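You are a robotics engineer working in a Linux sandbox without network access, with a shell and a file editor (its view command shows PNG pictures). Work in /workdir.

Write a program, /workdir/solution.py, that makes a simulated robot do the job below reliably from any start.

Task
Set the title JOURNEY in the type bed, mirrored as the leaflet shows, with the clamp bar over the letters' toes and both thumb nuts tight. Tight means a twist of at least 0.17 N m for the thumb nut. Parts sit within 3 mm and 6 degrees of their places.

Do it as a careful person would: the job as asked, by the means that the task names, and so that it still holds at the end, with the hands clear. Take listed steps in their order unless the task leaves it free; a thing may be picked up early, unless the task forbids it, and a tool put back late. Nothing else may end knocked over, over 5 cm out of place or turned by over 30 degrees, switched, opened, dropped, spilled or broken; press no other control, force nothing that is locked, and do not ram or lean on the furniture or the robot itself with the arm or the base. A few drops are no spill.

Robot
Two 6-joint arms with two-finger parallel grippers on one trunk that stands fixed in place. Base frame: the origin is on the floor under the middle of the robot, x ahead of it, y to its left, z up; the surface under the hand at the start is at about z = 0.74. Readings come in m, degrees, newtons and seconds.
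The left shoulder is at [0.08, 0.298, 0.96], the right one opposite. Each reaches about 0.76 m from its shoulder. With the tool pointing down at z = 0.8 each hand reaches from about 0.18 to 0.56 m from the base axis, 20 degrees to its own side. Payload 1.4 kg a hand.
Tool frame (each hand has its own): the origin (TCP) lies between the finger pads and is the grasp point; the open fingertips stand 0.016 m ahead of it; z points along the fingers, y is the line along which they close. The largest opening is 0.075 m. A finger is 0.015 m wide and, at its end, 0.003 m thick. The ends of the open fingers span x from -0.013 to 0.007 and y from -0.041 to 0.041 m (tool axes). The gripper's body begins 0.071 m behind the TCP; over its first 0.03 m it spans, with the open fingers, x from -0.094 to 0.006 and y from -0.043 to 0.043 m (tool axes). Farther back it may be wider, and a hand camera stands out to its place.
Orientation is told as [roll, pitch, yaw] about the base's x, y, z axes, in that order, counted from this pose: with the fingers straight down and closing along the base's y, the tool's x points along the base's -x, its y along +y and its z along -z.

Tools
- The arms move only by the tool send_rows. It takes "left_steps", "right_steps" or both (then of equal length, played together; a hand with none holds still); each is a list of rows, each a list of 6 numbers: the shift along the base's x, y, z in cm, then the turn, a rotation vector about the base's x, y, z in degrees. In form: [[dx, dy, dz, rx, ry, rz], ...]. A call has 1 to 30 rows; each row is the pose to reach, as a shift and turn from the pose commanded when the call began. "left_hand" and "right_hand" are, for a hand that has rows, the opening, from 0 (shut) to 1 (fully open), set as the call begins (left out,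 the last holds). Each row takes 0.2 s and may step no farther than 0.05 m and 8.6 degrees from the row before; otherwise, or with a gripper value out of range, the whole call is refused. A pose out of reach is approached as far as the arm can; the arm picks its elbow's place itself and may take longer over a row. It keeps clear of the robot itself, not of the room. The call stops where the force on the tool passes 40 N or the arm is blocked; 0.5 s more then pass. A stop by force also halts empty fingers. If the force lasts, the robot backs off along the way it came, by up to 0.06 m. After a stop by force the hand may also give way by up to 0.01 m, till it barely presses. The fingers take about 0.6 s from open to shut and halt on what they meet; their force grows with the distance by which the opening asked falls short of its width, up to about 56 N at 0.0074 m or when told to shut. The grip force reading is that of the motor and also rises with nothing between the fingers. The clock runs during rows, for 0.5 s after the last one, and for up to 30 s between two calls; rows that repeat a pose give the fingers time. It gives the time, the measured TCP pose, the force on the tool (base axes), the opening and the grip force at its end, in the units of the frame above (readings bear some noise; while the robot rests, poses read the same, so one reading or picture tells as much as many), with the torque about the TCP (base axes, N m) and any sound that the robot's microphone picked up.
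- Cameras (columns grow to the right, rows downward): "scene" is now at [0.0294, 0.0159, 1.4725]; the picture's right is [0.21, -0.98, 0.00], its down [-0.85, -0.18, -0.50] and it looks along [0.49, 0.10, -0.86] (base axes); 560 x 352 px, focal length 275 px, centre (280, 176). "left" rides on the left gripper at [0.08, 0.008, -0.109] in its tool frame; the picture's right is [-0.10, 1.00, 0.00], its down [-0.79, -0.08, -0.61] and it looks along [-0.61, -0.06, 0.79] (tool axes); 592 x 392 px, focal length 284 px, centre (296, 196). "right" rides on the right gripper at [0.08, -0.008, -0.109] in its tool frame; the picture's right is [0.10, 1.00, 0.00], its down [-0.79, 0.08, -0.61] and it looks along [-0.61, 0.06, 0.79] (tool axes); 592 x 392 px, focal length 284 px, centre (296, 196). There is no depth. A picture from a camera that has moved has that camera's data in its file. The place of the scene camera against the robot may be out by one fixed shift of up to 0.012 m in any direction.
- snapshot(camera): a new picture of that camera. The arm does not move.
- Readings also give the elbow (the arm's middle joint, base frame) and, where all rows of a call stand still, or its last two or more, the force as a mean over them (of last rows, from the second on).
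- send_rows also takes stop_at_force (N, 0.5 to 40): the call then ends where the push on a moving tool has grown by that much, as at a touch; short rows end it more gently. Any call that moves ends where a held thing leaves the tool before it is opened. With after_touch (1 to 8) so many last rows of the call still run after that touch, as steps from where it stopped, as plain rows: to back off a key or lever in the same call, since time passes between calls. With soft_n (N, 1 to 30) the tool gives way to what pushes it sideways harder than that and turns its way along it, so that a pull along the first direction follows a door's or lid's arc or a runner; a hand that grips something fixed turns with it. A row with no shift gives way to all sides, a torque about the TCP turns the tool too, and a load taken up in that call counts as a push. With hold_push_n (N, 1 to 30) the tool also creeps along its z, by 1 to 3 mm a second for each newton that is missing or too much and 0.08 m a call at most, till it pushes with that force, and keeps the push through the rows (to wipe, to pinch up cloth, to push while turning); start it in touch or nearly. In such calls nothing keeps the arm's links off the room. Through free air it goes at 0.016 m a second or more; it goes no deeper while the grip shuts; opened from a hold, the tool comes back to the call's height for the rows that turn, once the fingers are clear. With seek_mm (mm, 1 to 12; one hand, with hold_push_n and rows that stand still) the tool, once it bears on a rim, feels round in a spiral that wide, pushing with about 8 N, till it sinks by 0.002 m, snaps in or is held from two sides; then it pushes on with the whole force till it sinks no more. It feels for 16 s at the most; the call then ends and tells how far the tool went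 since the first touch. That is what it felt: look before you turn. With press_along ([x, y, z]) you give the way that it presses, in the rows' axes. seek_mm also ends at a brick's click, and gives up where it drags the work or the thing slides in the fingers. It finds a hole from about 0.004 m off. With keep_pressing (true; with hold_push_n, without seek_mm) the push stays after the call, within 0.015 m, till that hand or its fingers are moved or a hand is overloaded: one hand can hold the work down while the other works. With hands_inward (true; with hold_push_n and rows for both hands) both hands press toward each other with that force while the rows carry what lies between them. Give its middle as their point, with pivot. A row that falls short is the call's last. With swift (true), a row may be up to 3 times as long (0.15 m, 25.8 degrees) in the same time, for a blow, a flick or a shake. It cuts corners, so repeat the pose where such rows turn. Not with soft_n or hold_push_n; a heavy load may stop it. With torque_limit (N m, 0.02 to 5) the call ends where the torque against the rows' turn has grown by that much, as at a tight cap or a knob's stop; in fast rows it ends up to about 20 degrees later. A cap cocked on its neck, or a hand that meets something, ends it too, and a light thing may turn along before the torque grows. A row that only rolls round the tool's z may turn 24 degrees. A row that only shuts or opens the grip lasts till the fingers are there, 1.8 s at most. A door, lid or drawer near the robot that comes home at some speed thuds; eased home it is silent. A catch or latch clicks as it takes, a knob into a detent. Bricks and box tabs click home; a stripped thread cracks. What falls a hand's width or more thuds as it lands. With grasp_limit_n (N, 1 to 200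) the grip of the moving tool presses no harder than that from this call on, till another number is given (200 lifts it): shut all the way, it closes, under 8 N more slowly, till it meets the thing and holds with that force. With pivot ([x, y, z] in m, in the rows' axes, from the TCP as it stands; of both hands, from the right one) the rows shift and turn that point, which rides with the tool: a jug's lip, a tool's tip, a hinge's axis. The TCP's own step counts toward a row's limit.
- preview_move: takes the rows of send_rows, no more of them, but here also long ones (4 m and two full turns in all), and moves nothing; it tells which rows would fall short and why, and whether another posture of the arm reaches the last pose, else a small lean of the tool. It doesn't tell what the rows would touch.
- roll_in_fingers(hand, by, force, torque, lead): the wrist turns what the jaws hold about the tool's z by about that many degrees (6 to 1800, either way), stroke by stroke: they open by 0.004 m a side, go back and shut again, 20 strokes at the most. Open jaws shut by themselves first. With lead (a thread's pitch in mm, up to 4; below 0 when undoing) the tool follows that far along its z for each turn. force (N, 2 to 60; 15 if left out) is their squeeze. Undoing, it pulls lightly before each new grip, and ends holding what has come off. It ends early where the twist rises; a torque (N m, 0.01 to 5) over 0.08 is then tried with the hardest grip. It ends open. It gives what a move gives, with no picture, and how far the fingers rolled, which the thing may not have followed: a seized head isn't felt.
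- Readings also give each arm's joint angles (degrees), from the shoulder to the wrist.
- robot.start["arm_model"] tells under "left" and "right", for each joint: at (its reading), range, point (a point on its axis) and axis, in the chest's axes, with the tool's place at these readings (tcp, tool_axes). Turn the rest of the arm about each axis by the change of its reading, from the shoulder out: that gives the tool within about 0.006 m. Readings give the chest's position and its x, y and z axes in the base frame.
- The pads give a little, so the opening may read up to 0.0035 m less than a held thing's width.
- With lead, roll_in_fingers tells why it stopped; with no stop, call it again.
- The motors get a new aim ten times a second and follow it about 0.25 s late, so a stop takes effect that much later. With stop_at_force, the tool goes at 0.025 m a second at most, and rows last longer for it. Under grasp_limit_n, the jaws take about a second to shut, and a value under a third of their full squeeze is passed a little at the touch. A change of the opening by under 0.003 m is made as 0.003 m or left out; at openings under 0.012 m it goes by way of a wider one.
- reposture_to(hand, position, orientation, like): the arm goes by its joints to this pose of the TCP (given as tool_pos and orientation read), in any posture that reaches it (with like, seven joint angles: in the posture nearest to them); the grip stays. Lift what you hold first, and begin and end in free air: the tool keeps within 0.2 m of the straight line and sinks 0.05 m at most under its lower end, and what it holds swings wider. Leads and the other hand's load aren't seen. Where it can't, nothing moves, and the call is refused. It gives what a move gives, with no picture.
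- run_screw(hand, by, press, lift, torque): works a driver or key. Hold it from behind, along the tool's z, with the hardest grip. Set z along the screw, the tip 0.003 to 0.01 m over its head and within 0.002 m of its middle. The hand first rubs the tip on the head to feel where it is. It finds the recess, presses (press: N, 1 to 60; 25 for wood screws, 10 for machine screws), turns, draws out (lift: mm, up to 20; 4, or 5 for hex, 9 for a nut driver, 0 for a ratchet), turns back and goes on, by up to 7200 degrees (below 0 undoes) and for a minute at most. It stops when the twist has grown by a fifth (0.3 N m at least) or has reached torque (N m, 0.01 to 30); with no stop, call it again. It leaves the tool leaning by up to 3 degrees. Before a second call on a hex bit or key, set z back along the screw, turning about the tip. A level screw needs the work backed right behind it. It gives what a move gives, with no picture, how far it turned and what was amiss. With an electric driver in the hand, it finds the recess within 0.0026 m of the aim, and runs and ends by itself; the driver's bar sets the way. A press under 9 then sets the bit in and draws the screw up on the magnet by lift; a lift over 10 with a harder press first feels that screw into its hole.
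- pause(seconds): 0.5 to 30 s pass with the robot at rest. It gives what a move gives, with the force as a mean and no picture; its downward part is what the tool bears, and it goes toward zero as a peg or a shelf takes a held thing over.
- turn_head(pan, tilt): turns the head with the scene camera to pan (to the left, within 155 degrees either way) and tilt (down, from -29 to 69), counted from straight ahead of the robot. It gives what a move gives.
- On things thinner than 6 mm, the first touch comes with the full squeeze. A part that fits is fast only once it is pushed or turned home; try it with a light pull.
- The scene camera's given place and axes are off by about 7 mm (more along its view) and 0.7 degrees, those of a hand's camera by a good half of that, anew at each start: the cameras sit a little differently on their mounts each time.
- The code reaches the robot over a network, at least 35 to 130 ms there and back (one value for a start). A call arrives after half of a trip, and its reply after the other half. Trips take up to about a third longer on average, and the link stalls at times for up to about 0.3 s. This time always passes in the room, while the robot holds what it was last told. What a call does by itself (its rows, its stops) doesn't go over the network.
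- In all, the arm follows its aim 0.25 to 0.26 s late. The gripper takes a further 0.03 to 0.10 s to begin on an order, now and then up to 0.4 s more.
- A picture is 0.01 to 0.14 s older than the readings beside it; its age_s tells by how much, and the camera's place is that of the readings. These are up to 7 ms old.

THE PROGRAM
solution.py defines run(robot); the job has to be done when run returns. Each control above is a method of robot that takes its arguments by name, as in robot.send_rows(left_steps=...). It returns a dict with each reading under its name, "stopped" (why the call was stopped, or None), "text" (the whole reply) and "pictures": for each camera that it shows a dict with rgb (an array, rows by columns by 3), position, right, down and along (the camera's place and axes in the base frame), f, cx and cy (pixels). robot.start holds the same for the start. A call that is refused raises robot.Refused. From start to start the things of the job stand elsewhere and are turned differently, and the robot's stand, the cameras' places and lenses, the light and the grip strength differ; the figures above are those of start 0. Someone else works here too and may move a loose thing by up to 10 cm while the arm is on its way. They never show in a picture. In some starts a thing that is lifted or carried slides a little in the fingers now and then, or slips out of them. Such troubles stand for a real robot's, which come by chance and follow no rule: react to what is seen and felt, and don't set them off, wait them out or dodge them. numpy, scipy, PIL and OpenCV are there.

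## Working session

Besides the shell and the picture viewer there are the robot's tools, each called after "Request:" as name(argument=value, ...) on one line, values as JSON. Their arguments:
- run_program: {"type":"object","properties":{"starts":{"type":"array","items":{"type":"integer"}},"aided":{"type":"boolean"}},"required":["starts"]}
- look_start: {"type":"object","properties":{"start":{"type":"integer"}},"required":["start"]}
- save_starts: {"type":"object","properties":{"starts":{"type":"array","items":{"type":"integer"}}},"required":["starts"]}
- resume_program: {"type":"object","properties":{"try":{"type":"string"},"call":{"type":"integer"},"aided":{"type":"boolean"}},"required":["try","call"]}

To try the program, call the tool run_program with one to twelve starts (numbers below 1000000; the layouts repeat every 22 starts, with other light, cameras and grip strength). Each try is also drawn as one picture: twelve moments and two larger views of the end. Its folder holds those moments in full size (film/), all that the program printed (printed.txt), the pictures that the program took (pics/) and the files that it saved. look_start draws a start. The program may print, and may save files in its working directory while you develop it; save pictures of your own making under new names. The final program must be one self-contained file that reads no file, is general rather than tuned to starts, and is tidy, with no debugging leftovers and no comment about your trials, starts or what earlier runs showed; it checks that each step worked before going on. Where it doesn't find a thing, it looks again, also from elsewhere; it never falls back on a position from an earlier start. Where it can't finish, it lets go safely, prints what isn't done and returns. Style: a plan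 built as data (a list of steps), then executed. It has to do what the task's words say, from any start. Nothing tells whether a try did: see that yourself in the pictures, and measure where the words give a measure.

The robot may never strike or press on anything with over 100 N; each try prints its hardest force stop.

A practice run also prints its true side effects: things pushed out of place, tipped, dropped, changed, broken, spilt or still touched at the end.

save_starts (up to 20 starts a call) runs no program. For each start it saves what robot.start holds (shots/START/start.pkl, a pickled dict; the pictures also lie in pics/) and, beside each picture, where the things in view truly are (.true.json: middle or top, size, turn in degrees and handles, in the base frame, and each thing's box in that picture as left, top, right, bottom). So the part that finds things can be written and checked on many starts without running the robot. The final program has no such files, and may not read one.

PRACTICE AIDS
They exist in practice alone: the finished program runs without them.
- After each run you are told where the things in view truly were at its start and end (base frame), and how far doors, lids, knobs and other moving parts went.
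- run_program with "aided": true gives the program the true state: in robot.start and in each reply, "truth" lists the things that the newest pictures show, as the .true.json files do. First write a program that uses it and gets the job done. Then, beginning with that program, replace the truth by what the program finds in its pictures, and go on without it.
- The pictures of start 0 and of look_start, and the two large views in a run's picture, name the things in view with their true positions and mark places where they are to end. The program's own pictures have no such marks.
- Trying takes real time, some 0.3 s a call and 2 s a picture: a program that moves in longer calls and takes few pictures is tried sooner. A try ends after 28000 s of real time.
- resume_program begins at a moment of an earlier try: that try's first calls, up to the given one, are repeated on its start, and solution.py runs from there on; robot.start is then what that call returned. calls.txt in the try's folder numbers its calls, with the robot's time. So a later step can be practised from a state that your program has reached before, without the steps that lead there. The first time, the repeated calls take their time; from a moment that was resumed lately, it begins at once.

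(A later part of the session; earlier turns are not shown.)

```bash
cd /workdir; cat dev/tr.sh; W=200 dev/tr.sh 034_start98 112 168 | cut -c1-210 | tail -70; diff src_033/k_steps.py src/k_steps.py
```

```text
#!/bin/bash
# tr.sh run from to [grep -v pattern]
awk -v a=$2 -v b=$3 '/^[0-9]+ /{n=$1} n>=a && n<=b' /workdir/runs/$1/trace.txt | grep -v "${4:-snapshot}" | sed -E 's/\(\[0\.[0-9., -]+\], -?[0-9.]+\)//; s/send_rows //; s/; the commanded pose is now the measured one//' | cut -c1-${W:-190}
   # held [-0.9, -0.3, -0.2, 57.7, 16.1, 17.2] lag [0.4, -0.1, 0.0, -0.2, -1.1, -1.1]
   # caught True
126 8r[-1.84, -0.03, -0.5, 0.0, 0.0, 0.0] [0.3018, 0.0702, 0.7804] [1.9, 0.3, 3.3] 0.0253 
   # held [-1.9, 1.9, -0.1, 63.7, 17.1, 15.5] lag [-0.1, 2.2, -0.1, -11.3, -0.9, -4.8]
127 1r[1.13, 0.09, 0.28, 0.1, -2.18, 0.12] [0.3034, 0.0716, 0.7807] [0.0, -0.5, 0.2] 0.0253 
128 3r[0.0, 0.0, 0.0, 0.0, 0.0, 0.0] left_hand=0.484 [0.3024, 0.0711, 0.7798] [-0.4, 0.7, 0.6] 0.0363 
129 5r[-0.07, -0.02, 4.68, 0.04, -0.21, 0.21] [0.3004, 0.0719, 0.8225] [-0.6, 0.4, -0.4] 0.0363 
   # bed True 0.81 [365.9, 84.2, 739.0] 167.84 0.17  
   # part J [-0.3, -1.3, 1.1, -1.7, 0.8, 1.7] 0.78
   # STEP 5 set the O
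   # plan O [332.2, 315.0, 754.3] w 26.0 tilt 0 grip [-3.0, 0.0, 31.2] [0.0, 0.0, -1.0] drop None
131 16r[3.29, 23.83, -0.54, 4.4, 0.82, -82.75] left_hand=0.493 [0.3333, 0.3081, 0.8192] [1.1, -0.7, -0.5] 0.0363 
   # look O:1.09@[329, 318, 753]/0 N:0.95@[439, 282, 754]/22 A:0.87@[480, 236, 760]/0
133 6r[-0.19, 0.26, -2.43, 0.1, -0.2, -0.38] [0.3325, 0.3101, 0.7965] [0.1, -0.9, -0.7] 0.0363 
134 2r[-0.08, 0.04, -0.11, 0.11, 0.28, 0.02] [0.3321, 0.3112, 0.7957] [0.0, -0.8, -0.3] 0.0363 
   # reach miss [-0.0, -0.2, -0.0, 0.7, 0.5, 0.7] lag [-0.0, 0.3, -0.1, -0.7, 0.1, -1.3]
135 5r[-0.05, -0.04, -2.31, 0.04, 0.21, 0.02] [0.3315, 0.311, 0.7728] [-0.1, 0.5, 0.0] 0.0363 
   # reach miss [-0.0, -0.1, -0.1, -0.1, 0.2, 0.2] lag [-0.0, 0.4, 0.0, -0.7, -0.1, -1.6]
136 3r[0.0, 0.0, 0.0, 0.0, 0.0, 0.0] grasp_limit_n=25 left_hand=0.0 [0.3313, 0.311, 0.7721] [0.5, 0.5, 1.0] 0.0253 
137 5r[0.01, 0.01, 3.74, 0.04, -0.2, -0.03] [0.329, 0.3115, 0.8068] [0.3, 0.2, -0.1] 0.0253 
   # load O 0.89 change [0.2, 0.2, -0.1, -0.2, 0.0, -0.8] gap 25.3 z 787.3 [0.33, 0.314, 0.786]
139 17r[0.05, -24.04, 1.85, -5.19, 0.58, 82.24] [0.3316, 0.0719, 0.8287] [-0.3, 0.9, -0.1] 0.0253 
140 2r[0.01, -0.0, -0.87, 0.0, 0.0, 0.0] [0.3327, 0.071, 0.8207] [0.1, 0.5, 0.2] 0.0253 
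   # reach miss [-0.2, -0.2, -0.2, 1.1, 0.4, 2.2] lag [0.2, 0.2, 0.2, -1.1, -0.4, -2.3]
   # load O 0.88 change [-0.0, -0.4, -0.1, 0.6, 0.1, -0.9] gap 25.3 z 804.0 [0.335, 0.084, 0.801]
   # bed True 0.81 [365.1, 83.5, 739.5] 168.14 0.1  ('load in bed', [0.1, 0.9, -0.4, 34.3, 9.4, 53.0])
142 2r[-0.06, -0.11, -0.19, 0.18, 0.59, 0.28] [0.3309, 0.0705, 0.817] [-0.2, 1.5, -0.4] 0.0253 
   # reach miss [0.1, -0.3, 0.1, -0.9, 1.1, -1.0] lag [0.0, 0.2, -0.1, 0.0, -1.0, -0.5]
   # load O 0.88 change [-0.0, -0.0, -0.0, -0.0, 0.0, 0.1] gap 25.3 z 800.4 [0.333, 0.083, 0.798]
   # bed True 0.82 [365.0, 83.8, 739.7] 168.13 0.19  ('load in bed', [-0.2, 0.4, 0.1, 36.2, 10.5, 49.1])
144 3r[0.1, -0.07, -0.88, -0.11, 0.46, -0.15] [0.3323, 0.0699, 0.8091] [0.3, -0.6, -0.3] 0.0253 
   # reach miss [0.0, -0.0, 0.2, 0.4, 0.1, 0.9] lag [0.0, 0.2, -0.3, -0.4, -1.1, -1.4]
   # load O 0.9 change [-0.0, 0.1, -0.0, 0.0, 0.0, -0.1] gap 25.3 z 792.7 [0.334, 0.081, 0.79]
   # bed True 0.79 [365.3, 85.0, 740.1] 168.23 0.21  ('load in bed', [-0.0, -0.0, 0.2, 35.1, 12.0, 41.0])
146 2r[-0.0, 0.07, -0.32, -0.02, -0.03, -0.12] [0.3327, 0.0693, 0.8065] [0.6, 1.2, 0.8] 0.0253 
147 2r[-0.03, 0.11, -0.13, -0.02, -0.03, -0.05] [0.3319, 0.07, 0.8049] [0.0, 0.0, 0.7] 0.0253 
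148 2r[0.03, 0.06, -0.02, -0.02, -0.03, -0.12] [0.3313, 0.0711, 0.8033] [-0.8, 0.3, -0.8] 0.0253 
149 2r[0.07, -0.02, 0.09, -0.11, -0.08, 0.16] [0.3316, 0.0711, 0.8037] [-0.3, 0.7, -0.4] 0.0253 
150 2r[0.05, -0.02, 0.06, -0.11, -0.08, 0.16] [0.332, 0.0711, 0.8039] [-1.0, -0.2, 0.3] 0.0253 
   # reach miss [-0.1, 0.2, -0.1, -0.3, 0.3, -0.7] lag [-0.1, -0.1, 0.0, 1.0, -0.4, 0.7]
151 7r[-0.01, -0.0, -1.67, 0.0, 0.0, 0.0] [0.3337, 0.0701, 0.7901] [-1.0, 0.1, -0.1] 0.0253 
   # held [0.3, 0.2, -0.1, 33.7, 11.6, 22.0] lag [0.1, 0.2, 0.0, -0.7, 0.6, -2.2]
152 3r[-0.0, -0.0, -0.7, 0.0, 0.0, 0.0] [0.3337, 0.07, 0.7873] [0.1, -0.3, 4.0] 0.0253 
   # held [0.3, 0.3, -0.1, 33.7, 11.7, 19.2] lag [0.1, 0.3, 0.0, -0.7, 0.7, -6.4]
153 1r[0.07, -0.07, 0.59, -0.11, -0.32, -0.04] [0.3334, 0.07, 0.7878] [2.0, -1.3, 0.0] 0.0253 
154 8r[-0.24, -1.11, -1.1, 0.0, 0.0, 0.0] [0.3322, 0.0643, 0.7825] [-0.1, -0.2, 2.9] 0.0253 
   # held [-1.0, 0.3, -0.1, 33.8, 16.6, 14.5] lag [-1.2, 0.2, -0.1, -0.9, -5.4, -6.7]
155 1r[0.09, 0.54, 0.77, 1.19, -0.19, 0.06] [0.3317, 0.0658, 0.7833] [0.6, 0.6, -0.4] 0.0253 
156 3r[-0.22, -1.08, 0.0, 0.0, 0.0, 0.0] [0.3309, 0.0633, 0.7837] [0.6, 1.4, 0.5] 0.0253 
   # held [-2.6, 0.2, -0.1, 34.8, 16.9, 15.9] lag [-1.6, 0.2, -0.1, -0.9, -9.8, -0.2]
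157 5r[0.45, 2.15, -0.0, 0.0, 0.0, 0.0] [0.3334, 0.069, 0.7831] [0.4, -2.1, 0.2] 0.0253 
   # held [-0.2, 0.4, -0.0, 33.7, 12.4, 15.1] lag [0.7, -0.1, -0.1, 1.0, 6.1, 0.4]
158 3r[-0.22, -1.08, 0.0, 0.0, 0.0, 0.0] [0.3322, 0.0653, 0.7843] [-0.2, 1.3, -0.5] 0.0253 
   # held [-0.8, 0.4, -0.1, 34.0, 15.8, 16.3] lag [0.2, 0.0, 0.0, 0.0, -1.0, -0.8]
   # caught True
159 8r[-1.85, -0.02, -0.49, 0.0, 0.0, 0.0] [0.3245, 0.0651, 0.7837] [2.3, -0.2, 3.3] 0.0253 
   # held [-1.6, 2.4, -0.1, 40.4, 16.8, 15.2] lag [-0.1, 2.2, -0.1, -10.8, -1.0, -5.1]
160 1r[1.08, 0.1, 0.31, 0.08, -2.18, 0.14] [0.3258, 0.0662, 0.7835] [-1.6, 0.6, 0.7] 0.0253 
161 3r[0.0, 0.0, 0.0, 0.0, 0.0, 0.0] left_hand=0.484 [0.3247, 0.0662, 0.7826] [0.1, 0.3, 1.2] 0.0363 
162 5r[-0.22, 0.03, 4.62, 0.13, -0.23, 0.02] [0.3209, 0.0673, 0.8252] [-0.4, 0.0, -0.3] 0.0363 
   # bed True 0.81 [365.5, 83.8, 739.2] 167.89 0.11  
   # part O [0.3, 0.7, 0.5, -4.9, 0.6, 2.9] 0.88
164 15r[0.67, 1.28, -0.65, -6.39, 2.88, 85.13] [0.3286, 0.0782, 0.8204] [-0.1, -0.1, -1.0] 0.0363 
165 3r[0.25, 0.34, -0.06, -0.39, 0.29, 6.56] [0.3301, 0.0813, 0.8199] [-0.1, 0.7, -0.4] 0.0363 
   # bed True 0.46 [365.9, 85.7, 739.6] 168.2 0.24  
   # part O [0.1, 0.3, 0.1, -6.0, 1.4, 2.5] 0.94
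167 5r[0.06, 0.18, 0.07, 0.01, -0.01, 0.0] [0.3311, 0.0825, 0.8201] [-0.2, -0.7, -0.2] 0.0363 
   # bed True 0.8 [366.3, 86.0, 739.8] 168.24 0.26  
   # part O [0.5, -0.3, 0.1, -5.9, 1.6, 3.1] 0.94
   # PRINT Trying to set the O: not in place: O.
211c211
<     """Lowers a letter onto the ledge beside its place and snugs it in, toward one end of the row or neither."""
---
>     """Lowers a letter onto the ledge, slides it back and down into the bed, and snugs it toward one end of the row."""
214,215c214,215
<     toward *= high - low > 7
<     entry = move({1: high - 3.5, 0: (low + high) / 2, -1: low + 3.5}[toward] - goal[0, 3], -3, BODY) @ goal
---
>     margin = min(7, (high - low) / 2)
>     entry = move((high - margin if toward > 0 else low + margin) - goal[0, 3], -3, BODY) @ goal
219c219
<     for _ in range(3):
---
>     for push in (12, 16, 20):
221c221,222
<         work(bench, arm, [(12 * toward, 0, 0), (7 * toward, 13, 0), (6 * toward, 9, -11)])
---
>         back = goal[1, 3] + push - held_at(bench, arm)[1, 3]
>         work(bench, arm, [(0, back, 0), (0, back - 3, -11)])
223c224
<             work(bench, arm, [(8 * toward, 6, -4)])
---
>             work(bench, arm, [(0, 4, -5), (toward * (margin + 11), 4, -5)])
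327c328
<       for name, toward in zip("JOURYEN", (1, 1, 1, 1, -1, -1, 0))),
---
>       for name, toward in zip("JOURYEN", (1, 1, 1, 1, -1, -1, 1))),
```

```bash
cd /workdir; W=230 dev/tr.sh 034_start106 518 548; W=200 dev/tr.sh 034_start97 950 975
```

```text
   # load nut 0.88 change [-0.0, -0.1, 0.0, -0.1, 0.0, 0.1] gap 23.8 z 795.3 [0.422, 0.017, 0.793]
   # bed True 0.79 [400.0, -81.1, 741.0] 84.6 0.14  ('load in bed', [-0.6, 0.3, 105.0, 102.5, -15.7, 45.0])
519 2r[-0.12, -0.09, -0.48, -0.17, 0.54, -0.01] [0.4204, 0.0075, 0.8038] [-1.8, -1.0, -0.2] 0.0238 
520 2r[0.07, 0.05, 0.13, 0.09, -0.02, -0.01] [0.422, 0.0085, 0.8049] [-1.0, -0.8, -1.3] 0.0238 
521 2r[-0.04, -0.02, 0.06, -0.0, 0.11, -0.01] [0.4212, 0.0087, 0.8055] [-4.6, -4.3, -1.0] 0.0238 
   # reach miss [-0.2, 0.3, 0.0, -0.2, 0.5, -0.3] lag [0.3, -0.0, 0.1, 0.1, 0.6, 0.6]
522 7r[-0.0, 0.0, -1.66, 0.0, 0.0, 0.0] [0.421, 0.0081, 0.7976] [-0.3, -1.4, 2.4] 0.0238 
   # held [-0.0, 0.4, -74.9, 101.0, -13.7, 31.8] lag [0.4, 0.1, 0.0, 0.3, 1.3, -8.1]
523 1r[-0.03, -0.13, 0.91, -0.42, -0.07, -0.03] [0.4223, 0.0069, 0.798] [-1.1, -2.6, -1.7] 0.0238 
524 3r[-1.1, 0.1, 0.0, 0.0, 0.0, 0.0] [0.4189, 0.007, 0.7973] [0.9, -1.2, -0.7] 0.0238 
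   # held [-0.7, -1.0, -75.4, 100.0, -12.2, 32.1] lag [-0.5, 1.3, 0.5, -8.9, 2.1, 1.3]
525 5r[2.19, -0.21, -0.0, 0.0, 0.0, 0.0] [0.4129, -0.0018, 0.7872] [4.0, 3.0, -0.8] 0.0238 
   # held [1.1, 6.0, -74.7, 88.7, -4.6, 19.3] lag [3.1, -4.4, -0.1, 19.1, 8.9, 11.4]
   # caught False
526 10r[-1.01, 0.25, -0.91, 0.42, 0.07, 0.03] [0.4211, 0.0079, 0.7975] [-3.2, -2.9, 0.7] 0.0236 
   # dab [100.9, -14.0, 31.9]
527 10r[0.0, -0.12, -0.0, 0.0, 0.0, 0.0] [0.4213, 0.0075, 0.7976] [0.5, 0.1, 2.3] 0.0236 
   # dab [100.5, -14.2, 31.9]
528 10r[0.15, 0.11, 0.0, 0.0, 0.0, 0.0] [0.4212, 0.0085, 0.8025] [0.1, 0.4, 4.4] 0.0236 
   # dab [101.6, -14.0, 36.8]
529 10r[-0.24, 0.02, 0.0, 0.0, 0.0, 0.0] [0.418, 0.0083, 0.8026] [-0.4, -0.2, 3.6] 0.0236 
   # dab [101.0, -10.6, 36.8]
530 10r[0.2, 0.13, 0.0, 0.0, 0.0, 0.0] [0.4211, 0.0107, 0.8022] [-0.4, 0.2, 4.3] 0.0236 
   # dab [103.9, -13.7, 36.5]
531 10r[0.12, -0.31, -0.0, 0.0, 0.0, 0.0] [0.4229, 0.0088, 0.8022] [-1.0, 0.5, 2.9] 0.0236 
   # dab [102.1, -15.8, 36.6]
532 10r[-0.28, -0.01, 0.0, 0.0, 0.0, 0.0] [0.4207, 0.0085, 0.8016] [-2.7, -2.1, 3.5] 0.0229 
   # dab [101.6, -13.4, 35.9]
533 10r[0.3, 0.23, 0.0, 0.0, 0.0, 0.0] [0.422, 0.0098, 0.8023] [0.2, -0.1, 4.9] 0.0228 
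   # dab [103.0, -14.5, 36.5]
534 10r[-0.27, 0.02, 0.0, 0.0, 0.0, 0.0] [0.4196, 0.0103, 0.8018] [-1.2, -0.5, 3.7] 0.0228 
   # dab [103.4, -12.1, 36.1]
535 10r[0.11, -0.44, -0.0, 0.0, 0.0, 0.0] [0.4199, 0.0057, 0.8017] [-2.2, -1.1, 4.6] 0.0226 
   # dab [98.6, -12.7, 35.9]
536 10r[0.32, 0.25, 0.0, 0.0, 0.0, 0.0] [0.4226, 0.0074, 0.7974] [-1.1, 0.3, 3.0] 0.0226 
   # dab [100.4, -15.2, 31.4]
537 1r[-0.33, -0.09, 0.89, -0.4, 0.44, -0.13] [0.4221, 0.0078, 0.7978] [1.8, 1.3, 1.0] 0.0226 
538 3r[-1.1, 0.1, 0.0, 0.0, 0.0, 0.0] [0.4187, 0.0072, 0.7969] [1.1, -0.9, -2.3] 0.0226 
   # held [-0.2, -0.6, -75.3, 100.1, -11.7, 31.5] lag [-0.5, 1.2, 0.3, -7.1, 1.2, 1.5]
539 5r[2.19, -0.21, -0.0, 0.0, 0.0, 0.0] [0.404, -0.0087, 0.7784] [-2.0, -0.6, -1.7] 0.0228 
   # PRINT Trying to put on the first nut: the right arm was held up (it fell short).
540 pause seconds=0.5 [0.4285, 0.0081, 0.7918] [2.5, 3.1, -1.4] 0.0226 
541 1r[0.03, 0.05, -0.07, -0.01, 0.14, -0.0] [0.2203, 0.5305, 0.9493] [0.7, 0.5, -0.4] 0.0363 
542 pause seconds=0.5 [0.4366, 0.0138, 0.7978] [2.8, 3.4, 1.5] 0.0226 
543 1r[0.3, 0.74, -0.06, 1.29, -1.11, -0.1] [0.4404, 0.0171, 0.8012] [2.3, 1.2, 2.6] 0.0226 
544 3r[-1.36, -1.02, 0.31, -2.59, 3.24, 0.02] [0.4245, 0.0039, 0.8034] [-3.9, -3.2, -0.1] 0.0226 
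545 23r[-11.75, -24.79, 2.2, 4.64, -1.15, 14.73] [0.2921, -0.2475, 0.817] [-1.7, 0.4, -2.2] 0.0226 
546 4r[0.02, 0.0, -3.82, -0.0, 0.0, 0.0] [0.3055, -0.2449, 0.8176] [1.4, 1.0, -0.2] 0.0022 stopped in row 1 (right hand): the held thing left the tool
   # PRINT Withdrawing: the right arm was held up (stopped in row 1 (right hand): the held thing left the tool).
547 pause seconds=0.5 [0.3054, -0.2446, 0.8175] [-0.4, -0.3, 1.1] 0.0 
548 1r[-0.01, 0.03, -0.01, 0.09, 0.04, 0.1] [0.3054, -0.2446, 0.8175] [0.3, 0.2, -1.2] 0.0 
950 3r[0.0, 0.0, 0.0, -0.09, 0.03, -2.5] [0.4724, -0.1279, 0.788] [2.3, -1.1, 0.5] 0.0232 
   # twist 0.19 lag [0.2, 0.3, -2.3] gap 23.2
951 3r[0.0, 0.0, 0.0, -0.09, 0.03, -2.5] [0.4723, -0.1286, 0.788] [0.1, -1.7, -1.0] 0.0232 
   # twist 0.23 lag [0.2, 0.2, -2.6] gap 23.2
952 3r[0.0, 0.0, 0.0, -0.09, 0.03, -2.5] [0.472, -0.1286, 0.7879] [-0.2, -0.7, -1.2] 0.0232 
   # twist 0.3 lag [0.1, 0.2, -2.9] gap 23.2
953 3r[0.0, 0.0, 0.0, -0.09, 0.03, -2.5] [0.4718, -0.1282, 0.788] [0.3, -1.9, 0.2] 0.0232 
   # twist 0.28 lag [0.2, 0.1, -3.1] gap 23.2
954 3r[0.0, 0.0, 0.0, -0.09, 0.03, -2.5] [0.4721, -0.1289, 0.7882] [-0.8, -0.6, 0.4] 0.0232 
   # twist 0.3 lag [0.1, 0.3, -3.2] gap 23.2
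955 3r[0.0, 0.0, 0.0, -0.09, 0.03, -2.5] [0.4719, -0.1286, 0.7879] [-0.1, -1.5, 0.6] 0.0232 
   # twist 0.4 lag [0.0, 0.4, -3.6] gap 23.2
956 3r[0.0, 0.0, 0.0, -0.09, 0.03, -2.5] [0.4718, -0.1289, 0.7881] [-1.0, -2.2, -0.2] 0.0232 
   # twist 0.42 lag [0.2, 0.2, -4.0] gap 23.2
957 1r[0.16, -0.3, 0.17, -0.16, -0.17, 4.02] [0.4719, -0.1285, 0.7883] [2.8, 0.5, 0.2] 0.0232 
958 3r[0.0, 0.0, 0.0, 0.0, 0.0, 0.0] right_hand=0.48 [0.4717, -0.1286, 0.7882] [-1.1, -0.3, 0.0] 0.0363 
959 5r[-0.07, 0.04, 4.52, 0.04, -0.09, 0.3] [0.47, -0.1295, 0.8304] [0.4, 0.2, 0.4] 0.0363 
   # bed True 0.68 [384.3, -76.1, 738.6] 141.08 0.08  
   # part second nut [0.1, -0.4, -0.0, 0.3, 0.3, 1.4] 0.77
   # STEP 18 check the whole
961 10r[-9.16, 6.75, -0.92, 1.12, 0.12, 39.25] [0.3798, -0.0615, 0.8227] [0.1, -0.3, -0.4] 0.0363 
   # bed True 0.36 [384.8, -73.5, 739.5] 141.5 0.22  
   # part J [-1.8, -3.6, 0.1, 2.5, 0.2, 0.9] 0.75
   # part O [-0.7, -2.5, 0.7, 1.2, 1.0, 2.5] 0.69
   # part U [-1.0, 0.8, 1.0, 0.7, 0.9, 1.4] 0.68
   # part R [-0.3, 0.7, 1.0, 0.4, 0.7, 1.9] 0.75
   # part Y [-1.6, 1.3, 0.6, -0.4, 1.1, 1.6] 0.79
   # part E [0.8, 1.5, -0.2, -1.2, -0.4, 0.5] 0.79
   # part N [-1.4, 0.9, -0.4, 0.0, -0.5, -1.3] 0.83
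   # part bar [-1.0, -0.3, -0.3, 1.3, 0.4, 3.7] 0.81
   # part first nut [-0.7, -1.7, 0.0, 1.1, 0.5, 3.6] 0.85
   # part second nut [-0.0, -0.1, 0.0, -0.1, 0.5, 0.8] 0.85
963 15r[-0.72, -2.73, 0.49, 3.5, 12.74, -86.42] [0.3722, -0.0887, 0.8277] [1.5, 1.0, -1.4] 0.0363 
964 10r[2.54, -2.43, -1.25, 2.44, 14.49, -51.39] [0.3972, -0.1129, 0.8147] [0.5, 0.6, -0.4] 0.0363 
   # bed True 0.3 [381.8, -75.0, 740.1] 141.12 0.05  
   # part bar [-0.1, -0.1, 0.0, -0.3, -0.8, 3.2] 0.92
966 15r[-3.18, 3.22, 1.11, -2.65, -21.07, 84.33] [0.3659, -0.0804, 0.8292] [-1.9, -1.6, -0.1] 0.0363 
967 10r[1.12, 2.04, -0.18, -3.17, -6.53, 53.41] [0.3771, -0.0606, 0.8275] [-1.3, -1.8, -0.5] 0.0363 
   # bed True 0.29 [385.1, -73.9, 739.6] 141.49 0.2  
   # part bar [-0.9, -0.4, -0.2, 1.6, 0.4, 3.8] 0.8
   # PRINT Trying to check the whole: not in place: bar.
969 pause seconds=0.5 [0.3771, -0.0606, 0.8275] [0.3, -1.6, 0.1] 0.0363 
970 1r[-0.04, 0.11, 0.06, 0.21, 0.09, -0.3] [0.219, 0.5306, 0.9509] [0.1, 0.1, 0.1] 0.0363 
971 pause seconds=0.5 [0.3771, -0.0605, 0.8275] [0.0, -1.1, 0.7] 0.0363 
972 1r[0.0, -0.05, 0.18, 0.23, 0.35, -0.28] [0.3776, -0.0613, 0.8277] [0.8, -0.4, -1.6] 0.0363 
   # STEP 3 have the bed in order
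973 5r[0.17, -0.0, -0.26, -0.23, -0.35, 0.28] [0.3789, -0.06, 0.8276] [-0.6, -0.1, -0.5] 0.0363 
   # bed True 0.54 [386.0, -73.9, 738.6] 141.47 0.17  
   # part J [-2.1, -3.9, -0.3, 2.8, 0.6, 2.3] 0.73
   # part O [-1.5, -1.5, 0.2, 1.9, 1.2, 3.0] 0.7
   # part U [0.0, -1.4, 1.4, 1.3, 0.6, 1.8] 0.66
   # part R [-0.2, 0.8, -0.0, 0.8, 1.2, 3.2] 0.78
   # part Y [-1.5, 1.9, 0.6, -0.1, 1.4, 2.0] 0.78
   # part E [0.9, 1.3, -0.4, -0.9, -0.2, 0.6] 0.78
   # part N [-0.3, 0.6, -0.6, 0.4, -0.2, -0.7] 0.84
   # part first nut [-0.7, -1.4, 0.0, 1.6, 0.9, 4.7] 0.87
   # part second nut [-0.1, 0.5, -0.0, -0.5, 0.4, 0.4] 0.84
   # PRINT Trying to have the bed in order: a nut is on while a part under it is out of place.
975 pause seconds=0.5 [0.3788, -0.06, 0.8276] [-0.9, -0.1, 0.3] 0.0363 
```

```bash
cd /workdir; W=200 dev/tr.sh 034_start103 355 379; cat src/b_shapes.py | sed -n 1,140p
```

```text
   # look N:0.85@[330, 217, 751]/1 Y:1.00@[311, 146, 751]/0
356 6r[0.36, 0.17, -2.76, 0.32, 0.4, -0.57] [0.3047, 0.1412, 0.7924] [0.1, 0.4, 0.1] 0.037 
357 2r[0.01, -0.11, -0.05, -0.03, -0.26, -0.04] [0.305, 0.1399, 0.7907] [-0.1, -0.7, 0.1] 0.037 
   # reach miss [0.1, 0.0, -0.1, 0.2, 0.3, -1.0] lag [-0.1, 0.1, -0.1, 0.4, -1.3, -0.2]
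358 5r[-0.01, -0.03, -2.12, -0.11, -0.02, 0.13] [0.3068, 0.1386, 0.7713] [-0.6, -0.1, -0.1] 0.037 
359 2r[-0.13, 0.07, -0.13, 0.22, 0.08, 0.02] [0.3044, 0.14, 0.7693] [0.4, 0.9, 0.4] 0.037 
   # reach miss [-0.2, 0.0, -0.1, -0.5, 0.4, -0.2] lag [0.2, 0.1, 0.1, -0.4, -0.9, -1.3]
360 3r[0.0, 0.0, 0.0, 0.0, 0.0, 0.0] grasp_limit_n=25 left_hand=0.0 [0.3044, 0.1394, 0.7693] [0.9, -0.2, 1.0] 0.0251 
361 5r[0.02, 0.05, 3.77, -0.04, -0.2, -0.09] [0.3028, 0.1415, 0.8032] [0.6, 0.1, -0.7] 0.0251 
   # load Y 0.86 change [-0.2, 1.5, 0.0, -1.3, -0.2, 0.6] gap 25.1 z 784.2 [0.311, 0.147, 0.785]
363 14r[10.23, -12.28, 2.34, -2.98, -0.6, 51.38] [0.4067, 0.0176, 0.831] [-1.1, 0.8, 0.8] 0.0251 
364 2r[0.01, -0.0, -0.76, 0.0, 0.0, 0.0] [0.4078, 0.017, 0.8238] [0.2, 0.6, -0.9] 0.0251 
365 2r[-0.09, -0.02, -0.16, -0.01, 0.04, 0.15] [0.4064, 0.0176, 0.8196] [0.5, -0.3, 0.3] 0.0251 
   # reach miss [0.1, 0.0, 0.2, -0.1, 0.9, -1.8] lag [-0.1, -0.0, -0.0, -0.8, -1.0, 0.2]
   # load Y 0.76 change [-0.1, 0.8, -0.0, -0.0, 0.0, 0.1] gap 25.1 z 799.9 [0.415, 0.03, 0.8]
   # bed True 0.81 [361.0, 31.0, 741.4] -174.26 0.06  ('load in bed', [-0.3, -0.8, 0.3, -54.1, 10.1, 47.0])
367 2r[-0.03, -0.06, 0.25, -0.15, -0.55, -0.22] [0.4059, 0.0181, 0.8192] [1.2, -0.5, -0.3] 0.0251 
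368 2r[0.01, -0.1, 0.27, -0.16, -0.41, -0.22] [0.4051, 0.017, 0.8213] [-0.5, -0.1, -0.3] 0.0251 
   # reach miss [0.1, 0.5, -0.2, -0.9, 0.3, -1.7] lag [-0.4, -0.7, 0.0, 0.3, -2.1, 3.7]
   # load Y 0.78 change [-0.0, -2.8, -0.1, 1.8, 0.1, -3.2] gap 25.1 z 804.7 [0.414, 0.029, 0.802]
   # bed True 0.81 [360.7, 31.2, 741.6] -174.39 0.04  ('load in bed', [-0.2, 2.4, 0.0, -51.7, 10.7, 51.6])
370 2r[0.24, 0.02, -0.09, -0.25, 1.65, -0.08] [0.4078, 0.0148, 0.8256] [-2.4, 1.4, 0.0] 0.0251 
371 3r[0.07, 0.24, -0.55, 0.21, 1.51, -0.29] [0.4079, 0.0164, 0.82] [0.8, 1.0, -0.8] 0.0251 
   # reach miss [-0.2, -0.1, -0.2, -0.6, -0.8, -0.1] lag [0.2, 0.3, -0.0, 0.6, 1.1, -1.4]
   # load Y 0.79 change [0.0, 2.0, -0.0, -1.2, -0.0, 2.1] gap 25.1 z 801.4 [0.416, 0.027, 0.801]
   # bed True 0.77 [361.7, 31.5, 740.2] -173.69 0.03  ('load in bed', [0.3, -2.0, -0.9, -53.0, 12.8, 49.7])
373 2r[-0.01, 0.09, 0.06, 0.33, -1.34, 0.66] [0.4072, 0.0187, 0.8166] [0.6, -0.8, -1.2] 0.0251 
374 2r[0.04, -0.07, 0.3, -0.13, -0.89, 0.29] [0.4082, 0.0188, 0.8189] [0.6, -0.4, -1.2] 0.0251 
   # reach miss [0.1, 0.4, -0.2, 0.5, 1.1, -1.9] lag [-0.1, -0.4, 0.2, 0.6, -1.1, 3.3]
   # load Y 0.76 change [-0.0, -3.0, -0.1, 2.1, -0.0, -3.6] gap 25.1 z 803.8 [0.417, 0.031, 0.8]
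   # bed True 0.81 [361.1, 31.5, 741.4] -174.32 0.04  ('load in bed', [-0.2, 2.7, 0.5, -53.5, 9.6, 51.0])
376 2r[0.13, -0.07, -0.05, -0.26, 1.87, -0.39] [0.4104, 0.0162, 0.8241] [-0.6, 0.4, 0.9] 0.0251 
377 3r[-0.04, 0.16, -0.59, 0.2, 1.92, -0.64] [0.4091, 0.0181, 0.817] [-1.3, 0.0, 0.5] 0.0251 
   # reach miss [0.3, 0.2, -0.3, -0.9, 0.3, -1.2] lag [-0.1, 0.5, 0.1, 0.5, 0.6, -1.1]
   # load Y 0.79 change [-0.0, 1.9, -0.0, -1.7, -0.0, 3.1] gap 25.1 z 799.1 [0.417, 0.028, 0.798]
   # bed True 0.78 [361.7, 32.0, 740.0] -173.62 0.04  ('load in bed', [-0.3, -2.2, -1.0, -53.5, 11.7, 47.6])
   # PRINT Trying to set the Y: the Y couldn't be lined up with the bed.
379 pause seconds=0.5 [0.2183, -0.5293, 0.9491] [0.1, 0.0, -0.4] 0.0188 
# ---------------------------------------------------------------- models of the things

class Shape:
    """Edge points for the cameras, and boxes and upright cylinders that hide edges and keep the hand off."""

    def __init__(self, step):
        self.step = step
        self.points, self.tangents, self.outward, self.corners = (np.zeros((0, 3)) for _ in range(4))
        self.boxes, self.cylinders = [], []
        self.marks = []

    def middle(self):
        return (self.corners.min(0) + self.corners.max(0)) / 2

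    def radius(self):
        return length(self.corners - self.middle).max()

    def edge(self, points, tangents, outward):
        self.points = np.r_[self.points, points]
        self.tangents = np.r_[self.tangents, np.broadcast_to(unit(tangents), points.shape)]
        self.outward = np.r_[self.outward, np.broadcast_to(unit(outward), points.shape)]

    def line(self, a, b, outward):
        span = np.subtract(b, a)
        count = max(2, round(length(span) / self.step))
        self.edge(a + np.outer((np.arange(count) + 0.5) / count, span), span, outward)

    def ring(self, middle, radius, up, out=1):
        turns = np.linspace(0, 2 * np.pi, max(12, round(2 * np.pi * radius / min(self.step, 2.5))), endpoint=False)
        rays = np.c_[np.cos(turns), np.sin(turns), 0 * turns]
        self.edge(middle + radius * rays, np.cross((0, 0, 1), rays), rays * out + (0, 0, up))

    def prism(self, outline, axis, low, high, foot=-1):
        """The edges of an anticlockwise outline drawn out along an axis; foot=1 if it stands on another part."""
        def place(point, along):
            return np.roll([along, *point], axis)
        outline = np.array(outline, float)
        spans = np.roll(outline, -1, 0) - outline
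        normals = unit(np.c_[spans[:, 1], -spans[:, 0]])
        for point, span, normal, before in zip(outline, spans, normals, np.roll(normals, 1, 0)):
            self.line(place(point, high), place(point + span, high), place(normal, 1))
            self.line(place(point, low), place(point + span, low), place(normal, foot))
            self.line(place(point, low), place(point, high), place(normal + before, 0))

    def box(self, low, high):
        self.boxes.append(np.sort([low, high], 0).astype(float))
        self.corners = np.r_[self.corners, list(itertools.product(*zip(low, high)))]

    def slab(self, x, y, z, foot=-1):
        self.prism([(x[0], y[0]), (x[1], y[0]), (x[1], y[1]), (x[0], y[1])], 2, *z, foot)
        self.box(*zip(x, y, z))

    def cylinder(self, x, y, radius, low, high):
        self.cylinders.append((x, y, radius, low, high))
        turns = np.linspace(0, 2 * np.pi, 16, endpoint=False)
        self.corners = np.r_[self.corners, [(x + radius * np.cos(t), y + radius * np.sin(t), z)
                                            for t in turns for z in (low, high)]]

    def distance(self, points):
        """How far points lie outside the solid; below zero inside it."""
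        gaps = [np.abs(points - box.mean(0)) - (box[1] - box[0]) / 2 for box in self.boxes]
        gaps += [np.stack([length(points[..., :2] - (x, y)) - radius,
                           np.abs(points[..., 2] - (low + high) / 2) - (high - low) / 2], -1)
                 for x, y, radius, low, high in self.cylinders]
        return np.min([length(np.maximum(gap, 0)) + np.minimum(gap.max(-1), 0) for gap in gaps], 0)

    def hides(self, points, eye):
        sight = eye - points
        sight[np.abs(sight) < 1e-9] = 1e-9
        hidden = np.zeros(len(points), bool)
        for box in self.boxes:
            ends = (box[:, None] - points) / sight
            hidden |= np.maximum(ends.min(0).max(1), 0) < ends.max(0).min(1)
        for x, y, radius, low, high in self.cylinders:
            off = points[:, :2] - (x, y)
            a, b = (sight[:, :2] ** 2).sum(1), (off * sight[:, :2]).sum(1)
            root = np.sqrt(np.maximum(b * b - a * ((off ** 2).sum(1) - radius ** 2), 0))
            ends = (np.array([[low], [high]]) - points[:, 2]) / sight[:, 2]
            enters = np.maximum(np.maximum((-b - root) / a, ends.min(0)), 0)
            hidden |= enters < np.minimum((root - b) / a, ends.max(0))
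        return hidden

    def mark_facing(self, eye):
        return next((mark for mark in self.marks if mark.side * unit(eye - mark.grid.mean(0))[2] > 0.3), None)

    def seen_from(self, eye):
        """The edge points that show from there, the cylinders' outlines among them, and their tangents."""
        parts = [(self.points, self.tangents, self.outward)]
        for x, y, radius, low, high in self.cylinders:
            heights = np.linspace(low, high, 2 + round((high - low) / 2))[1:-1]
            spread = math.acos(min(1.0, radius / max(length(eye[:2] - (x, y)), 1e-6)))
            for turn in math.atan2(eye[1] - y, eye[0] - x) + np.array([-spread, spread]):
                out = np.tile((math.cos(turn), math.sin(turn), 0), (len(heights), 1))
                parts.append((radius * out + (x, y, 0) + np.outer(heights, (0, 0, 1)), out * 0 + (0, 0, 1), out))
        points, tangents, outward = map(np.vstack, zip(*parts))
        shown = ~self.hides(points + 0.05 * outward, eye)
        if mark := self.mark_facing(eye):
            return np.r_[points[shown], mark.points], np.r_[tangents[shown], mark.tangents]
        return points[shown], tangents[shown]


def arc(x, y, a, b, start, end, count=9):
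    turns = np.radians(np.linspace(start, end, count))
    return list(zip(x + a * np.cos(turns), y + b * np.sin(turns)))


# A letter's frame: origin under the middle of its body, y from toe to head, the mirrored glyph on top.
BODY, FACE, HALF_DEPTH, TOE, TOE_HEIGHT, STROKE = 20.5, 23.0, 13.0, 6.0, 4.6, 1.72
WIDTHS = dict(J=16, O=22, U=20, R=20, N=22, E=18, Y=24, A=24, S=18)
STROKES = dict(
    J=[[(1, 1)] + arc(0, -0.37, 1, 0.63, 0, -169)],
    O=[arc(0, 0, 1, 1, 0, 360, 21)],
    U=[[(-1, 1)] + arc(0, -0.35, 1, 0.65, 180, 360) + [(1, 1)]],
    R=[[(-1, -1), (-1, 1)] + arc(0.02, 0.455, 0.84, 0.545, 90, -90) + [(-1, -0.09)], [(-0.08, -0.09), (1, -1)]],
    N=[[(-1, -1), (-1, 1), (1, -1), (1, 1)]],
    E=[[(1, 1), (-1, 1), (-1, -1), (1, -1)], [(-1, 0), (0.5, 0)]],
    Y=[[(-1, 1), (0, -0.1), (1, 1)], [(0, -0.1), (0, -1)]],
    A=[[(-1, -1), (0, 1), (1, -1)], [(-0.7, -0.4), (0.7, -0.4)]],
    S=[arc(0, 0.5, 1, 0.5, 23, 270) + arc(0, -0.5, 1, 0.5, 90, -159)[1:]])


class Glyph:
    """The outline of a letter's mirrored strokes, and a grid over its face that tells where the ink is."""
    side = 1

    def __init__(self, name):
        half = WIDTHS[name] / 2
        lines = [np.array(stroke) * (3.27 - half, 9.63) for stroke in STROKES[name]]
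        self.segments = [pair for line in lines for pair in zip(line, line[1:])]
        rim = []
        for a, b in self.segments:
            along, count = unit(b - a), max(1, round(length(b - a) / 1.8))
            across = np.array([-along[1], along[0]])
            rim += [(a + (b - a) * (i + 0.5) / count + k * STROKE * across, along)
                    for i in range(count) for k in (-1, 1)]
            rim += [(a - STROKE * along, across), (b + STROKE * along, across)]
        points, tangents = map(np.array, zip(*rim))
        outer = self.off_stroke(points) > -0.15
```

```bash
cd /workdir; ls runs/034_start106 | grep -v dbg | head -40; sed -n 523,526p runs/034_start106/calls.txt | cut -c1-400; grep -n "plan nut" runs/034_start106/trace.txt; grep -n "plan nut" runs/033_start84/trace.txt; W=200 dev/tr.sh 034_start106 505 518;  cat dev/st.py; sed -n 140,325p src/b_shapes.py
```

```text
calls.txt
film
film.png
pics
printed.txt
solution.py
step00_call0.pkl
step01_call45.pkl
step02_call73.pkl
step03_call550.pkl
step03_call92.pkl
step04_call92.pkl
step05_call143.pkl
step06_call185.pkl
step07_call221.pkl
step08_call281.pkl
step09_call335.pkl
step10_call389.pkl
step11_call440.pkl
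step11_call552.pkl
step12_call444.pkl
step13_call481.pkl
step13_call554.pkl
step14_call483.pkl
step14_call556.pkl
step15_call582.pkl
step16_call681.pkl
step17_call751.pkl
step18_call874.pkl
step19_call876.pkl
step99_call877.pkl
trace.txt
views.pkl
523 899.0 s send_rows
524 900.2 s send_rows
525 901.8 s send_rows
526 904.4 s send_rows
768:   # plan nut [457.9, -522.6, 753.2] w 25.0 tilt 14 grip [-12.8, 0.0, 14.3] [1.0, 0.0, -0.2] drop [278.4, -162.4, 748.2]
793:   # plan nut [385.6, -276.6, 748.9] w 25.0 tilt 10 grip [4.2, -0.0, 24.5] [-0.2, 0.0, -1.0] drop None
911:   # plan nut [284.0, -168.0, 752.4] w 25.0 tilt 38 grip [-3.9, 0.0, 22.5] [0.2, 0.0, -1.0] drop None
1073:   # plan nut [249.1, -241.4, 751.5] w 25.0 tilt 30 grip [-5.8, 0.0, -2.0] [0.5, 0.0, 0.9] drop [284.0, -176.7, 756.5]
1097:   # plan nut [284.0, -168.0, 754.8] w 25.0 tilt 21 grip [-11.0, 0.0, 13.9] [0.9, 0.0, -0.3] drop [278.4, -162.4, 748.2]
1121:   # plan nut [284.0, -168.0, 752.0] w 25.0 tilt 38 grip [-3.9, 0.0, 22.5] [0.2, 0.0, -1.0] drop None
755:   # plan nut [457.3, -523.1, 753.0] w 25.0 tilt 14 grip [-12.8, 0.0, 14.3] [1.0, 0.0, -0.2] drop [278.4, -162.4, 748.2]
816:   # plan nut [384.4, -278.5, 749.0] w 25.0 tilt 10 grip [3.9, -0.0, 22.5] [-0.2, 0.0, -1.0] drop None
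914:   # plan nut [284.0, -168.0, 749.0] w 25.0 tilt 10 grip [1.9, 0.0, 22.8] [-0.2, 0.0, -1.0] drop None
1101:   # plan nut [475.9, -457.9, 757.7] w 25.0 tilt 40 grip [-8.1, 0.0, -0.8] [0.6, 0.0, 0.8] drop [284.0, -177.0, 752.5]
1128:   # plan nut [284.0, -168.0, 753.7] w 25.0 tilt 30 grip [-9.5, 0.0, 17.5] [0.9, 0.0, -0.5] drop [284.0, -174.7, 745.3]
1154:   # plan nut [284.0, -168.0, 751.3] w 25.0 tilt 28 grip [-5.6, 0.0, 21.7] [0.3, 0.0, -0.9] drop None
   # look nut:0.77@[386, -276, 750]/0
506 6r[0.33, -0.0, -2.39, 0.29, 0.32, -0.07] [0.3781, -0.2749, 0.7839] [-0.7, 0.9, 0.4] 0.0367 
   # reach miss [0.0, -0.0, -0.1, -0.8, -0.1, 0.3] lag [0.4, 0.3, 0.0, -0.6, -0.4, -2.2]
507 5r[0.48, 0.02, -2.2, -0.01, 0.02, 0.1] [0.3817, -0.2748, 0.7614] [-0.4, -0.6, -0.5] 0.0367 
508 2r[0.09, 0.01, 0.03, -0.0, -0.13, -0.0] [0.3823, -0.2751, 0.7612] [-0.6, 0.4, 0.0] 0.0367 
   # reach miss [0.0, 0.1, -0.1, -0.6, -0.4, -0.7] lag [0.4, 0.1, 0.1, 0.9, 0.1, -1.1]
509 3r[0.0, 0.0, 0.0, 0.0, 0.0, 0.0] grasp_limit_n=25 right_hand=0.0 [0.3825, -0.2749, 0.7612] [-0.7, -0.4, 0.4] 0.0238 
510 5r[-0.08, 0.01, 3.73, -0.16, -0.12, -0.1] [0.3795, -0.2746, 0.7945] [-0.3, 0.1, -0.7] 0.0238 
   # load nut 0.89 change [0.1, -6.2, -0.4, -1.8, 0.2, 1.1] gap 23.8 z 781.1 [0.384, -0.274, 0.783]
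512 18r[3.74, 27.82, 2.56, -2.45, 5.81, 8.59] [0.4209, 0.0028, 0.8265] [2.7, 0.0, 1.0] 0.0238 
513 2r[0.0, 0.0, -0.4, -0.0, 0.0, 0.0] [0.4193, 0.0018, 0.8201] [-1.9, -0.3, 0.1] 0.0238 
   # reach miss [-0.2, 0.2, -0.1, -0.4, -1.6, 1.1] lag [0.2, -0.2, 0.1, 0.4, 1.5, -1.2]
   # load nut 0.81 change [0.1, 0.6, -0.2, 0.4, 0.0, -0.5] gap 23.8 z 804.6 [0.419, 0.01, 0.802]
   # bed True 0.34 [399.9, -82.2, 741.1] 84.6 0.12  ('load in bed', [1.0, -0.6, 104.8, 95.4, -12.2, 54.4])
515 2r[0.22, 0.54, -0.08, 0.28, -0.98, 0.19] [0.4216, 0.0068, 0.8189] [-0.1, -1.0, -1.0] 0.0238 
   # reach miss [-0.0, 0.0, -0.1, 0.1, -0.4, -0.4] lag [0.2, -0.2, 0.2, 0.3, 1.9, -0.8]
   # load nut 0.88 change [0.0, -0.3, -0.1, -0.2, 0.0, 0.2] gap 23.8 z 803.6 [0.421, 0.015, 0.801]
   # bed True 0.77 [400.4, -81.2, 741.3] 84.6 0.17  ('load in bed', [-0.1, 0.3, 105.0, 100.0, -14.3, 53.1])
517 3r[0.02, 0.13, -0.91, 0.13, 0.21, -0.01] [0.4227, 0.0091, 0.8105] [-0.9, -1.1, -0.6] 0.0238 
   # reach miss [0.1, -0.4, -0.0, 0.9, 1.1, 0.8] lag [0.1, 0.2, 0.2, -0.5, 0.9, -1.4]
   # load nut 0.88 change [-0.0, -0.1, 0.0, -0.1, 0.0, 0.1] gap 23.8 z 795.3 [0.422, 0.017, 0.793]
   # bed True 0.79 [400.0, -81.1, 741.0] 84.6 0.14  ('load in bed', [-0.6, 0.3, 105.0, 102.5, -15.7, 45.0])
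import sys,pickle,glob; sys.path.insert(0,'/workdir/dev')
from vw import *
import sol
def from_plain(o):
    if isinstance(o,tuple) and len(o)==3 and isinstance(o[0],str) and o[0]=='OBJ':
        x=object.__new__(getattr(sol,o[1])); x.barred=[]; x.offset=np.eye(4); vars(x).update(from_plain(o[2])); return x
    if isinstance(o,list): return [from_plain(x) for x in o]
    if isinstance(o,dict): return {k:from_plain(v) for k,v in o.items()}
    return o
def bench_at(run,step,k=0):
    f=sorted(glob.glob(f'/workdir/runs/{run}/step{step:02d}_*.pkl'),key=lambda f:int(f.split('call')[1][:-4]))[k]
    return from_plain(pickle.load(open(f,'rb')))
        outer = self.off_stroke(points) > -0.15
        self.points, self.tangents = np.insert(points[outer], 2, FACE, 1), np.insert(tangents[outer], 2, 0, 1)
        self.grid = np.array(list(itertools.product(np.arange(1 - half, half), np.arange(-12, 13), [FACE])))
        self.ink = self.inked(self.grid[:, :2])

    def off_stroke(self, points):
        return np.min([length(points - a - np.clip((points - a) @ (b - a) / length(b - a) ** 2, 0, 1)[:, None]
                              * (b - a)) for a, b in self.segments], 0) - STROKE

    def inked(self, points):
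        return np.clip(0.5 - self.off_stroke(points), 0, 1)


class Hole:
    """The dark mouth of a nut's bore on its upper or lower side, told in the same way as a glyph."""

    def __init__(self, side, height):
        rim = Shape(2)
        rim.ring((0, 0, height), BORE_RADIUS, side)
        self.side, self.points, self.tangents = side, rim.points, rim.tangents
        self.grid = disc(5.6, 0.8, [height])
        self.ink = np.clip(BORE_RADIUS + 0.5 - length(self.grid[:, :2]), 0, 1)


def letter_shape(width, name=None):
    shape, tip = Shape(2), -HALF_DEPTH - TOE
    shape.prism([(tip, 0), (HALF_DEPTH, 0), (HALF_DEPTH, BODY), (-HALF_DEPTH, BODY), (-HALF_DEPTH, TOE_HEIGHT),
                 (tip, TOE_HEIGHT)], 0, -width / 2, width / 2)
    shape.box((-width / 2, -HALF_DEPTH, 0), (width / 2, HALF_DEPTH, BODY))
    shape.box((-width / 2, tip, 0), (width / 2, -HALF_DEPTH, TOE_HEIGHT))
    shape.corners = np.r_[shape.corners, [(x * (width / 2 - 2), y * 11, FACE) for x in (-1, 1) for y in (-1, 1)]]
    shape.marks = [Glyph(name)] if name else []
    return shape


# The bed's frame: origin on the table under its middle, x toward the first letter, y toward the rear fence.
FEET, FLOOR, LEDGE_TOP, FENCE_TOP, STUD_TOP = 2.1, 12.0, 17.0, 21.9, 36.0
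POCKET_END, REAR, REAR_BACK, STUD_X, STUD_Y = 73.0, 28.1, 35.85, 101.3, -14.27
BAR_THICKNESS, KNOB_RADIUS, KNOB_TOP = 7.7, 7.8, 28.9
NUT_RADIUS, HUB_RADIUS, BORE_RADIUS, HUB_HEIGHT, NUT_HEIGHT = 12.5, 6.6, 3.05, 6.0, 18.0
BOARD_THICKNESS = 8.0


def bed_shape():
    shape, inner, outer = Shape(4), POCKET_END, 79.7
    shape.slab((-117, 117), (-42, 42), (FEET, FLOOR))
    shape.slab((-115.3, 115.3), (-29.1, -5.6), (FLOOR, LEDGE_TOP), 1)
    shape.prism([(-outer, 3.1), (-inner, 3.1), (-inner, REAR), (inner, REAR), (inner, 3.1), (outer, 3.1),
                 (outer, REAR_BACK), (-outer, REAR_BACK)], 2, FLOOR, FENCE_TOP, 1)
    shape.box((-outer, REAR, FLOOR), (outer, REAR_BACK, FENCE_TOP))
    for k in (-1, 1):
        shape.box((k * inner, 3.1, FLOOR), (k * outer, REAR, FENCE_TOP))
        shape.cylinder(k * STUD_X, STUD_Y, 3, LEDGE_TOP, STUD_TOP - 1)
        shape.ring((k * STUD_X, STUD_Y, LEDGE_TOP), 3, 1)
    return shape


def bar_shape():
    shape = Shape(4)
    shape.slab((-113, 113), (-13.7, 13.7), (0, BAR_THICKNESS))
    shape.cylinder(0, 0, KNOB_RADIUS, BAR_THICKNESS, KNOB_TOP)
    for height in (BAR_THICKNESS, KNOB_TOP):
        shape.ring((0, 0, height), KNOB_RADIUS, 1)
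    for k in (-1, 1):
        shape.ring((k * STUD_X, 0, BAR_THICKNESS), 3.5, 1, -1)
    return shape


def nut_shape():
    shape = Shape(2)
    for radius, low, high in ((NUT_RADIUS, HUB_HEIGHT, NUT_HEIGHT), (HUB_RADIUS, 0, HUB_HEIGHT)):
        shape.cylinder(0, 0, radius, low, high)
        shape.ring((0, 0, low), radius, -1)
        shape.ring((0, 0, high), radius, 1)
    shape.marks = [Hole(1, NUT_HEIGHT), Hole(-1, 0)]
    return shape


def board_shape(long, wide):
    shape = Shape(6)
    shape.slab((-long / 2, long / 2), (-wide / 2, wide / 2), (0, BOARD_THICKNESS))
    return shape


BOARDS = {"letter board": (190, 200), "clamp board": (245, 130)}
UNREAD = {f"letter {width} wide": width for width in sorted(set(WIDTHS.values()))}
SHAPES = {"bed": bed_shape(), "bar": bar_shape(), "nut": nut_shape(),
          **{name: board_shape(*size) for name, size in BOARDS.items()},
          **{name: letter_shape(width, name) for name, width in WIDTHS.items()},
          **{name: letter_shape(width) for name, width in UNREAD.items()}}
LETTERS = {**WIDTHS, **UNREAD}

# The ways in which things can lie on a flat top, upright first.
RESTS = {"nut": [rx(0), ry(90), ry(48), ry(180)], "bar": [rx(0), rx(103), rx(-103)],
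         **dict.fromkeys(LETTERS, [rx(0), ry(90), ry(-90), rx(-90), rx(110), rx(180)])}


class Thing:
    def __init__(self, name, frame, score=0.0, evidence=0.0):
        self.name, self.pose, self.score, self.evidence = name, frame, score, evidence

    @property
    def shape(self):
        return SHAPES[self.name]

    @property
    def middle(self):
        return at(self.pose, self.shape.middle)

    def distance(self, points):
        return self.shape.distance(at(inv(self.pose), points))

    def alike_poses(self):
        """All the poses in which the thing would look the same."""
        return [self.pose @ rz(spin) for spin in range(0, 360, {"nut": 10, "bar": 180}.get(self.name, 360))]

    def hides(self, points, eye):
        return self.shape.hides(at(inv(self.pose), points + 2 * unit(eye - points)), at(inv(self.pose), eye))


def floor_at(points, flat_things):
    """The height of the table, or of the flat things on it, under these points."""
    heights = np.full(np.shape(points)[:-1], TABLE)
    for thing in flat_things:
        local = at(inv(thing.pose), points)[..., :2]
        for low, high in thing.shape.boxes:
            over = ((local > low[:2]) & (local < high[:2])).all(-1)
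            heights = np.where(over, np.maximum(heights, thing.pose[2, 3] + high[2]), heights)
    return heights


def resting(shape, rotation, place, height):
    """The pose of a shape so turned, with its middle over a place and its lowest point at a height."""
    middle = at(pose(rotation), shape.middle)
    return pose(rotation, (*(place[:2] - middle[:2]), height - at(pose(rotation), shape.corners)[:, 2].min()))


# ---------------------------------------------------------------- the hand, in its tool frame

TIP, FULL_GAP = 16.0, 75.0
MOUNTS = {"left": move(80.3, 7.6, -109) @ rz(95.61) @ rx(-37.755),
          "right": move(80, -7.9, -109.6) @ rz(84.42) @ rx(-37.755)}


def finger_section(z):
    """A finger's back and front edge along x, and its thickness, at this place along the tool."""
    return (-7 - 0.82 * (TIP - z), np.interp(z, (-12, TIP), (7.3, 6)),
            np.interp(z, (-57, -40, -12, TIP), (25, 18.1, 6.8, 2.75)))


def finger_corners(gap, sign, heights):
    return [(x, sign * (gap / 2 + y), z) for z in heights for back, front, thick in [finger_section(z)]
            for x, y in ((back, 0), (front, 0), (front, thick), (back, min(thick, 5)))]


def fingers_shape():
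    """The edges of the fully open fingers that their own camera sees."""
    shape = Shape(2.5)
    for k in (-1, 1):
        inner = k * FULL_GAP / 2
        fronts = [(front, inner + k * thick, z) for z in (TIP, -12, -40) for _, front, thick in [finger_section(z)]]
        pad = [(6, inner, TIP), (-7, inner, TIP), (finger_section(-20)[0], inner + k, -20)]
        for a, b in itertools.chain(zip(fronts, fronts[1:]), zip(pad, pad[1:]), [(fronts[0], pad[0])]):
            shape.line(a, b, (0, 0, 1))
    return shape


def shut_hand():
    """Points all over the shut fingers, the gripper's body, the wrist and the camera, and the side they open to."""
    points = []
    for z in (16, 13, 10, 7, 4, 0, -6, -14, -24, -36, -50):
        back, front, thick = finger_section(z)
        points += [(x, k * y, z, k) for k in (-1, 1) for y in (0, thick)
                   for x in np.linspace(back, front, 4 if z == TIP or z < 4 else 2)]
    points += [(x, y, -52, np.sign(y) * (abs(y) > 20)) for x in (-96, -72, -48, -20, 7) for y in (-27, -18, 0, 18, 27)]
    points += [(x, y, z, 0) for x, z in ((-96, -100), (-85, -170), (-5, -170)) for y in (-45, 0, 45)]
    points += [(x, y, z, 0) for x, z in ((97, -96), (111, -114), (80, -140)) for y in (-29, -10, 10, 29)]
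    return np.array(points, float)[:, :3], np.outer(np.array(points)[:, 3], (0, 0.5, 0))


HAND, HAND_OPENING = shut_hand()


def hand_points(tools, gaps=FULL_GAP):
    return at_each(tools, HAND + np.asarray(gaps)[..., None, None] * HAND_OPENING)
```

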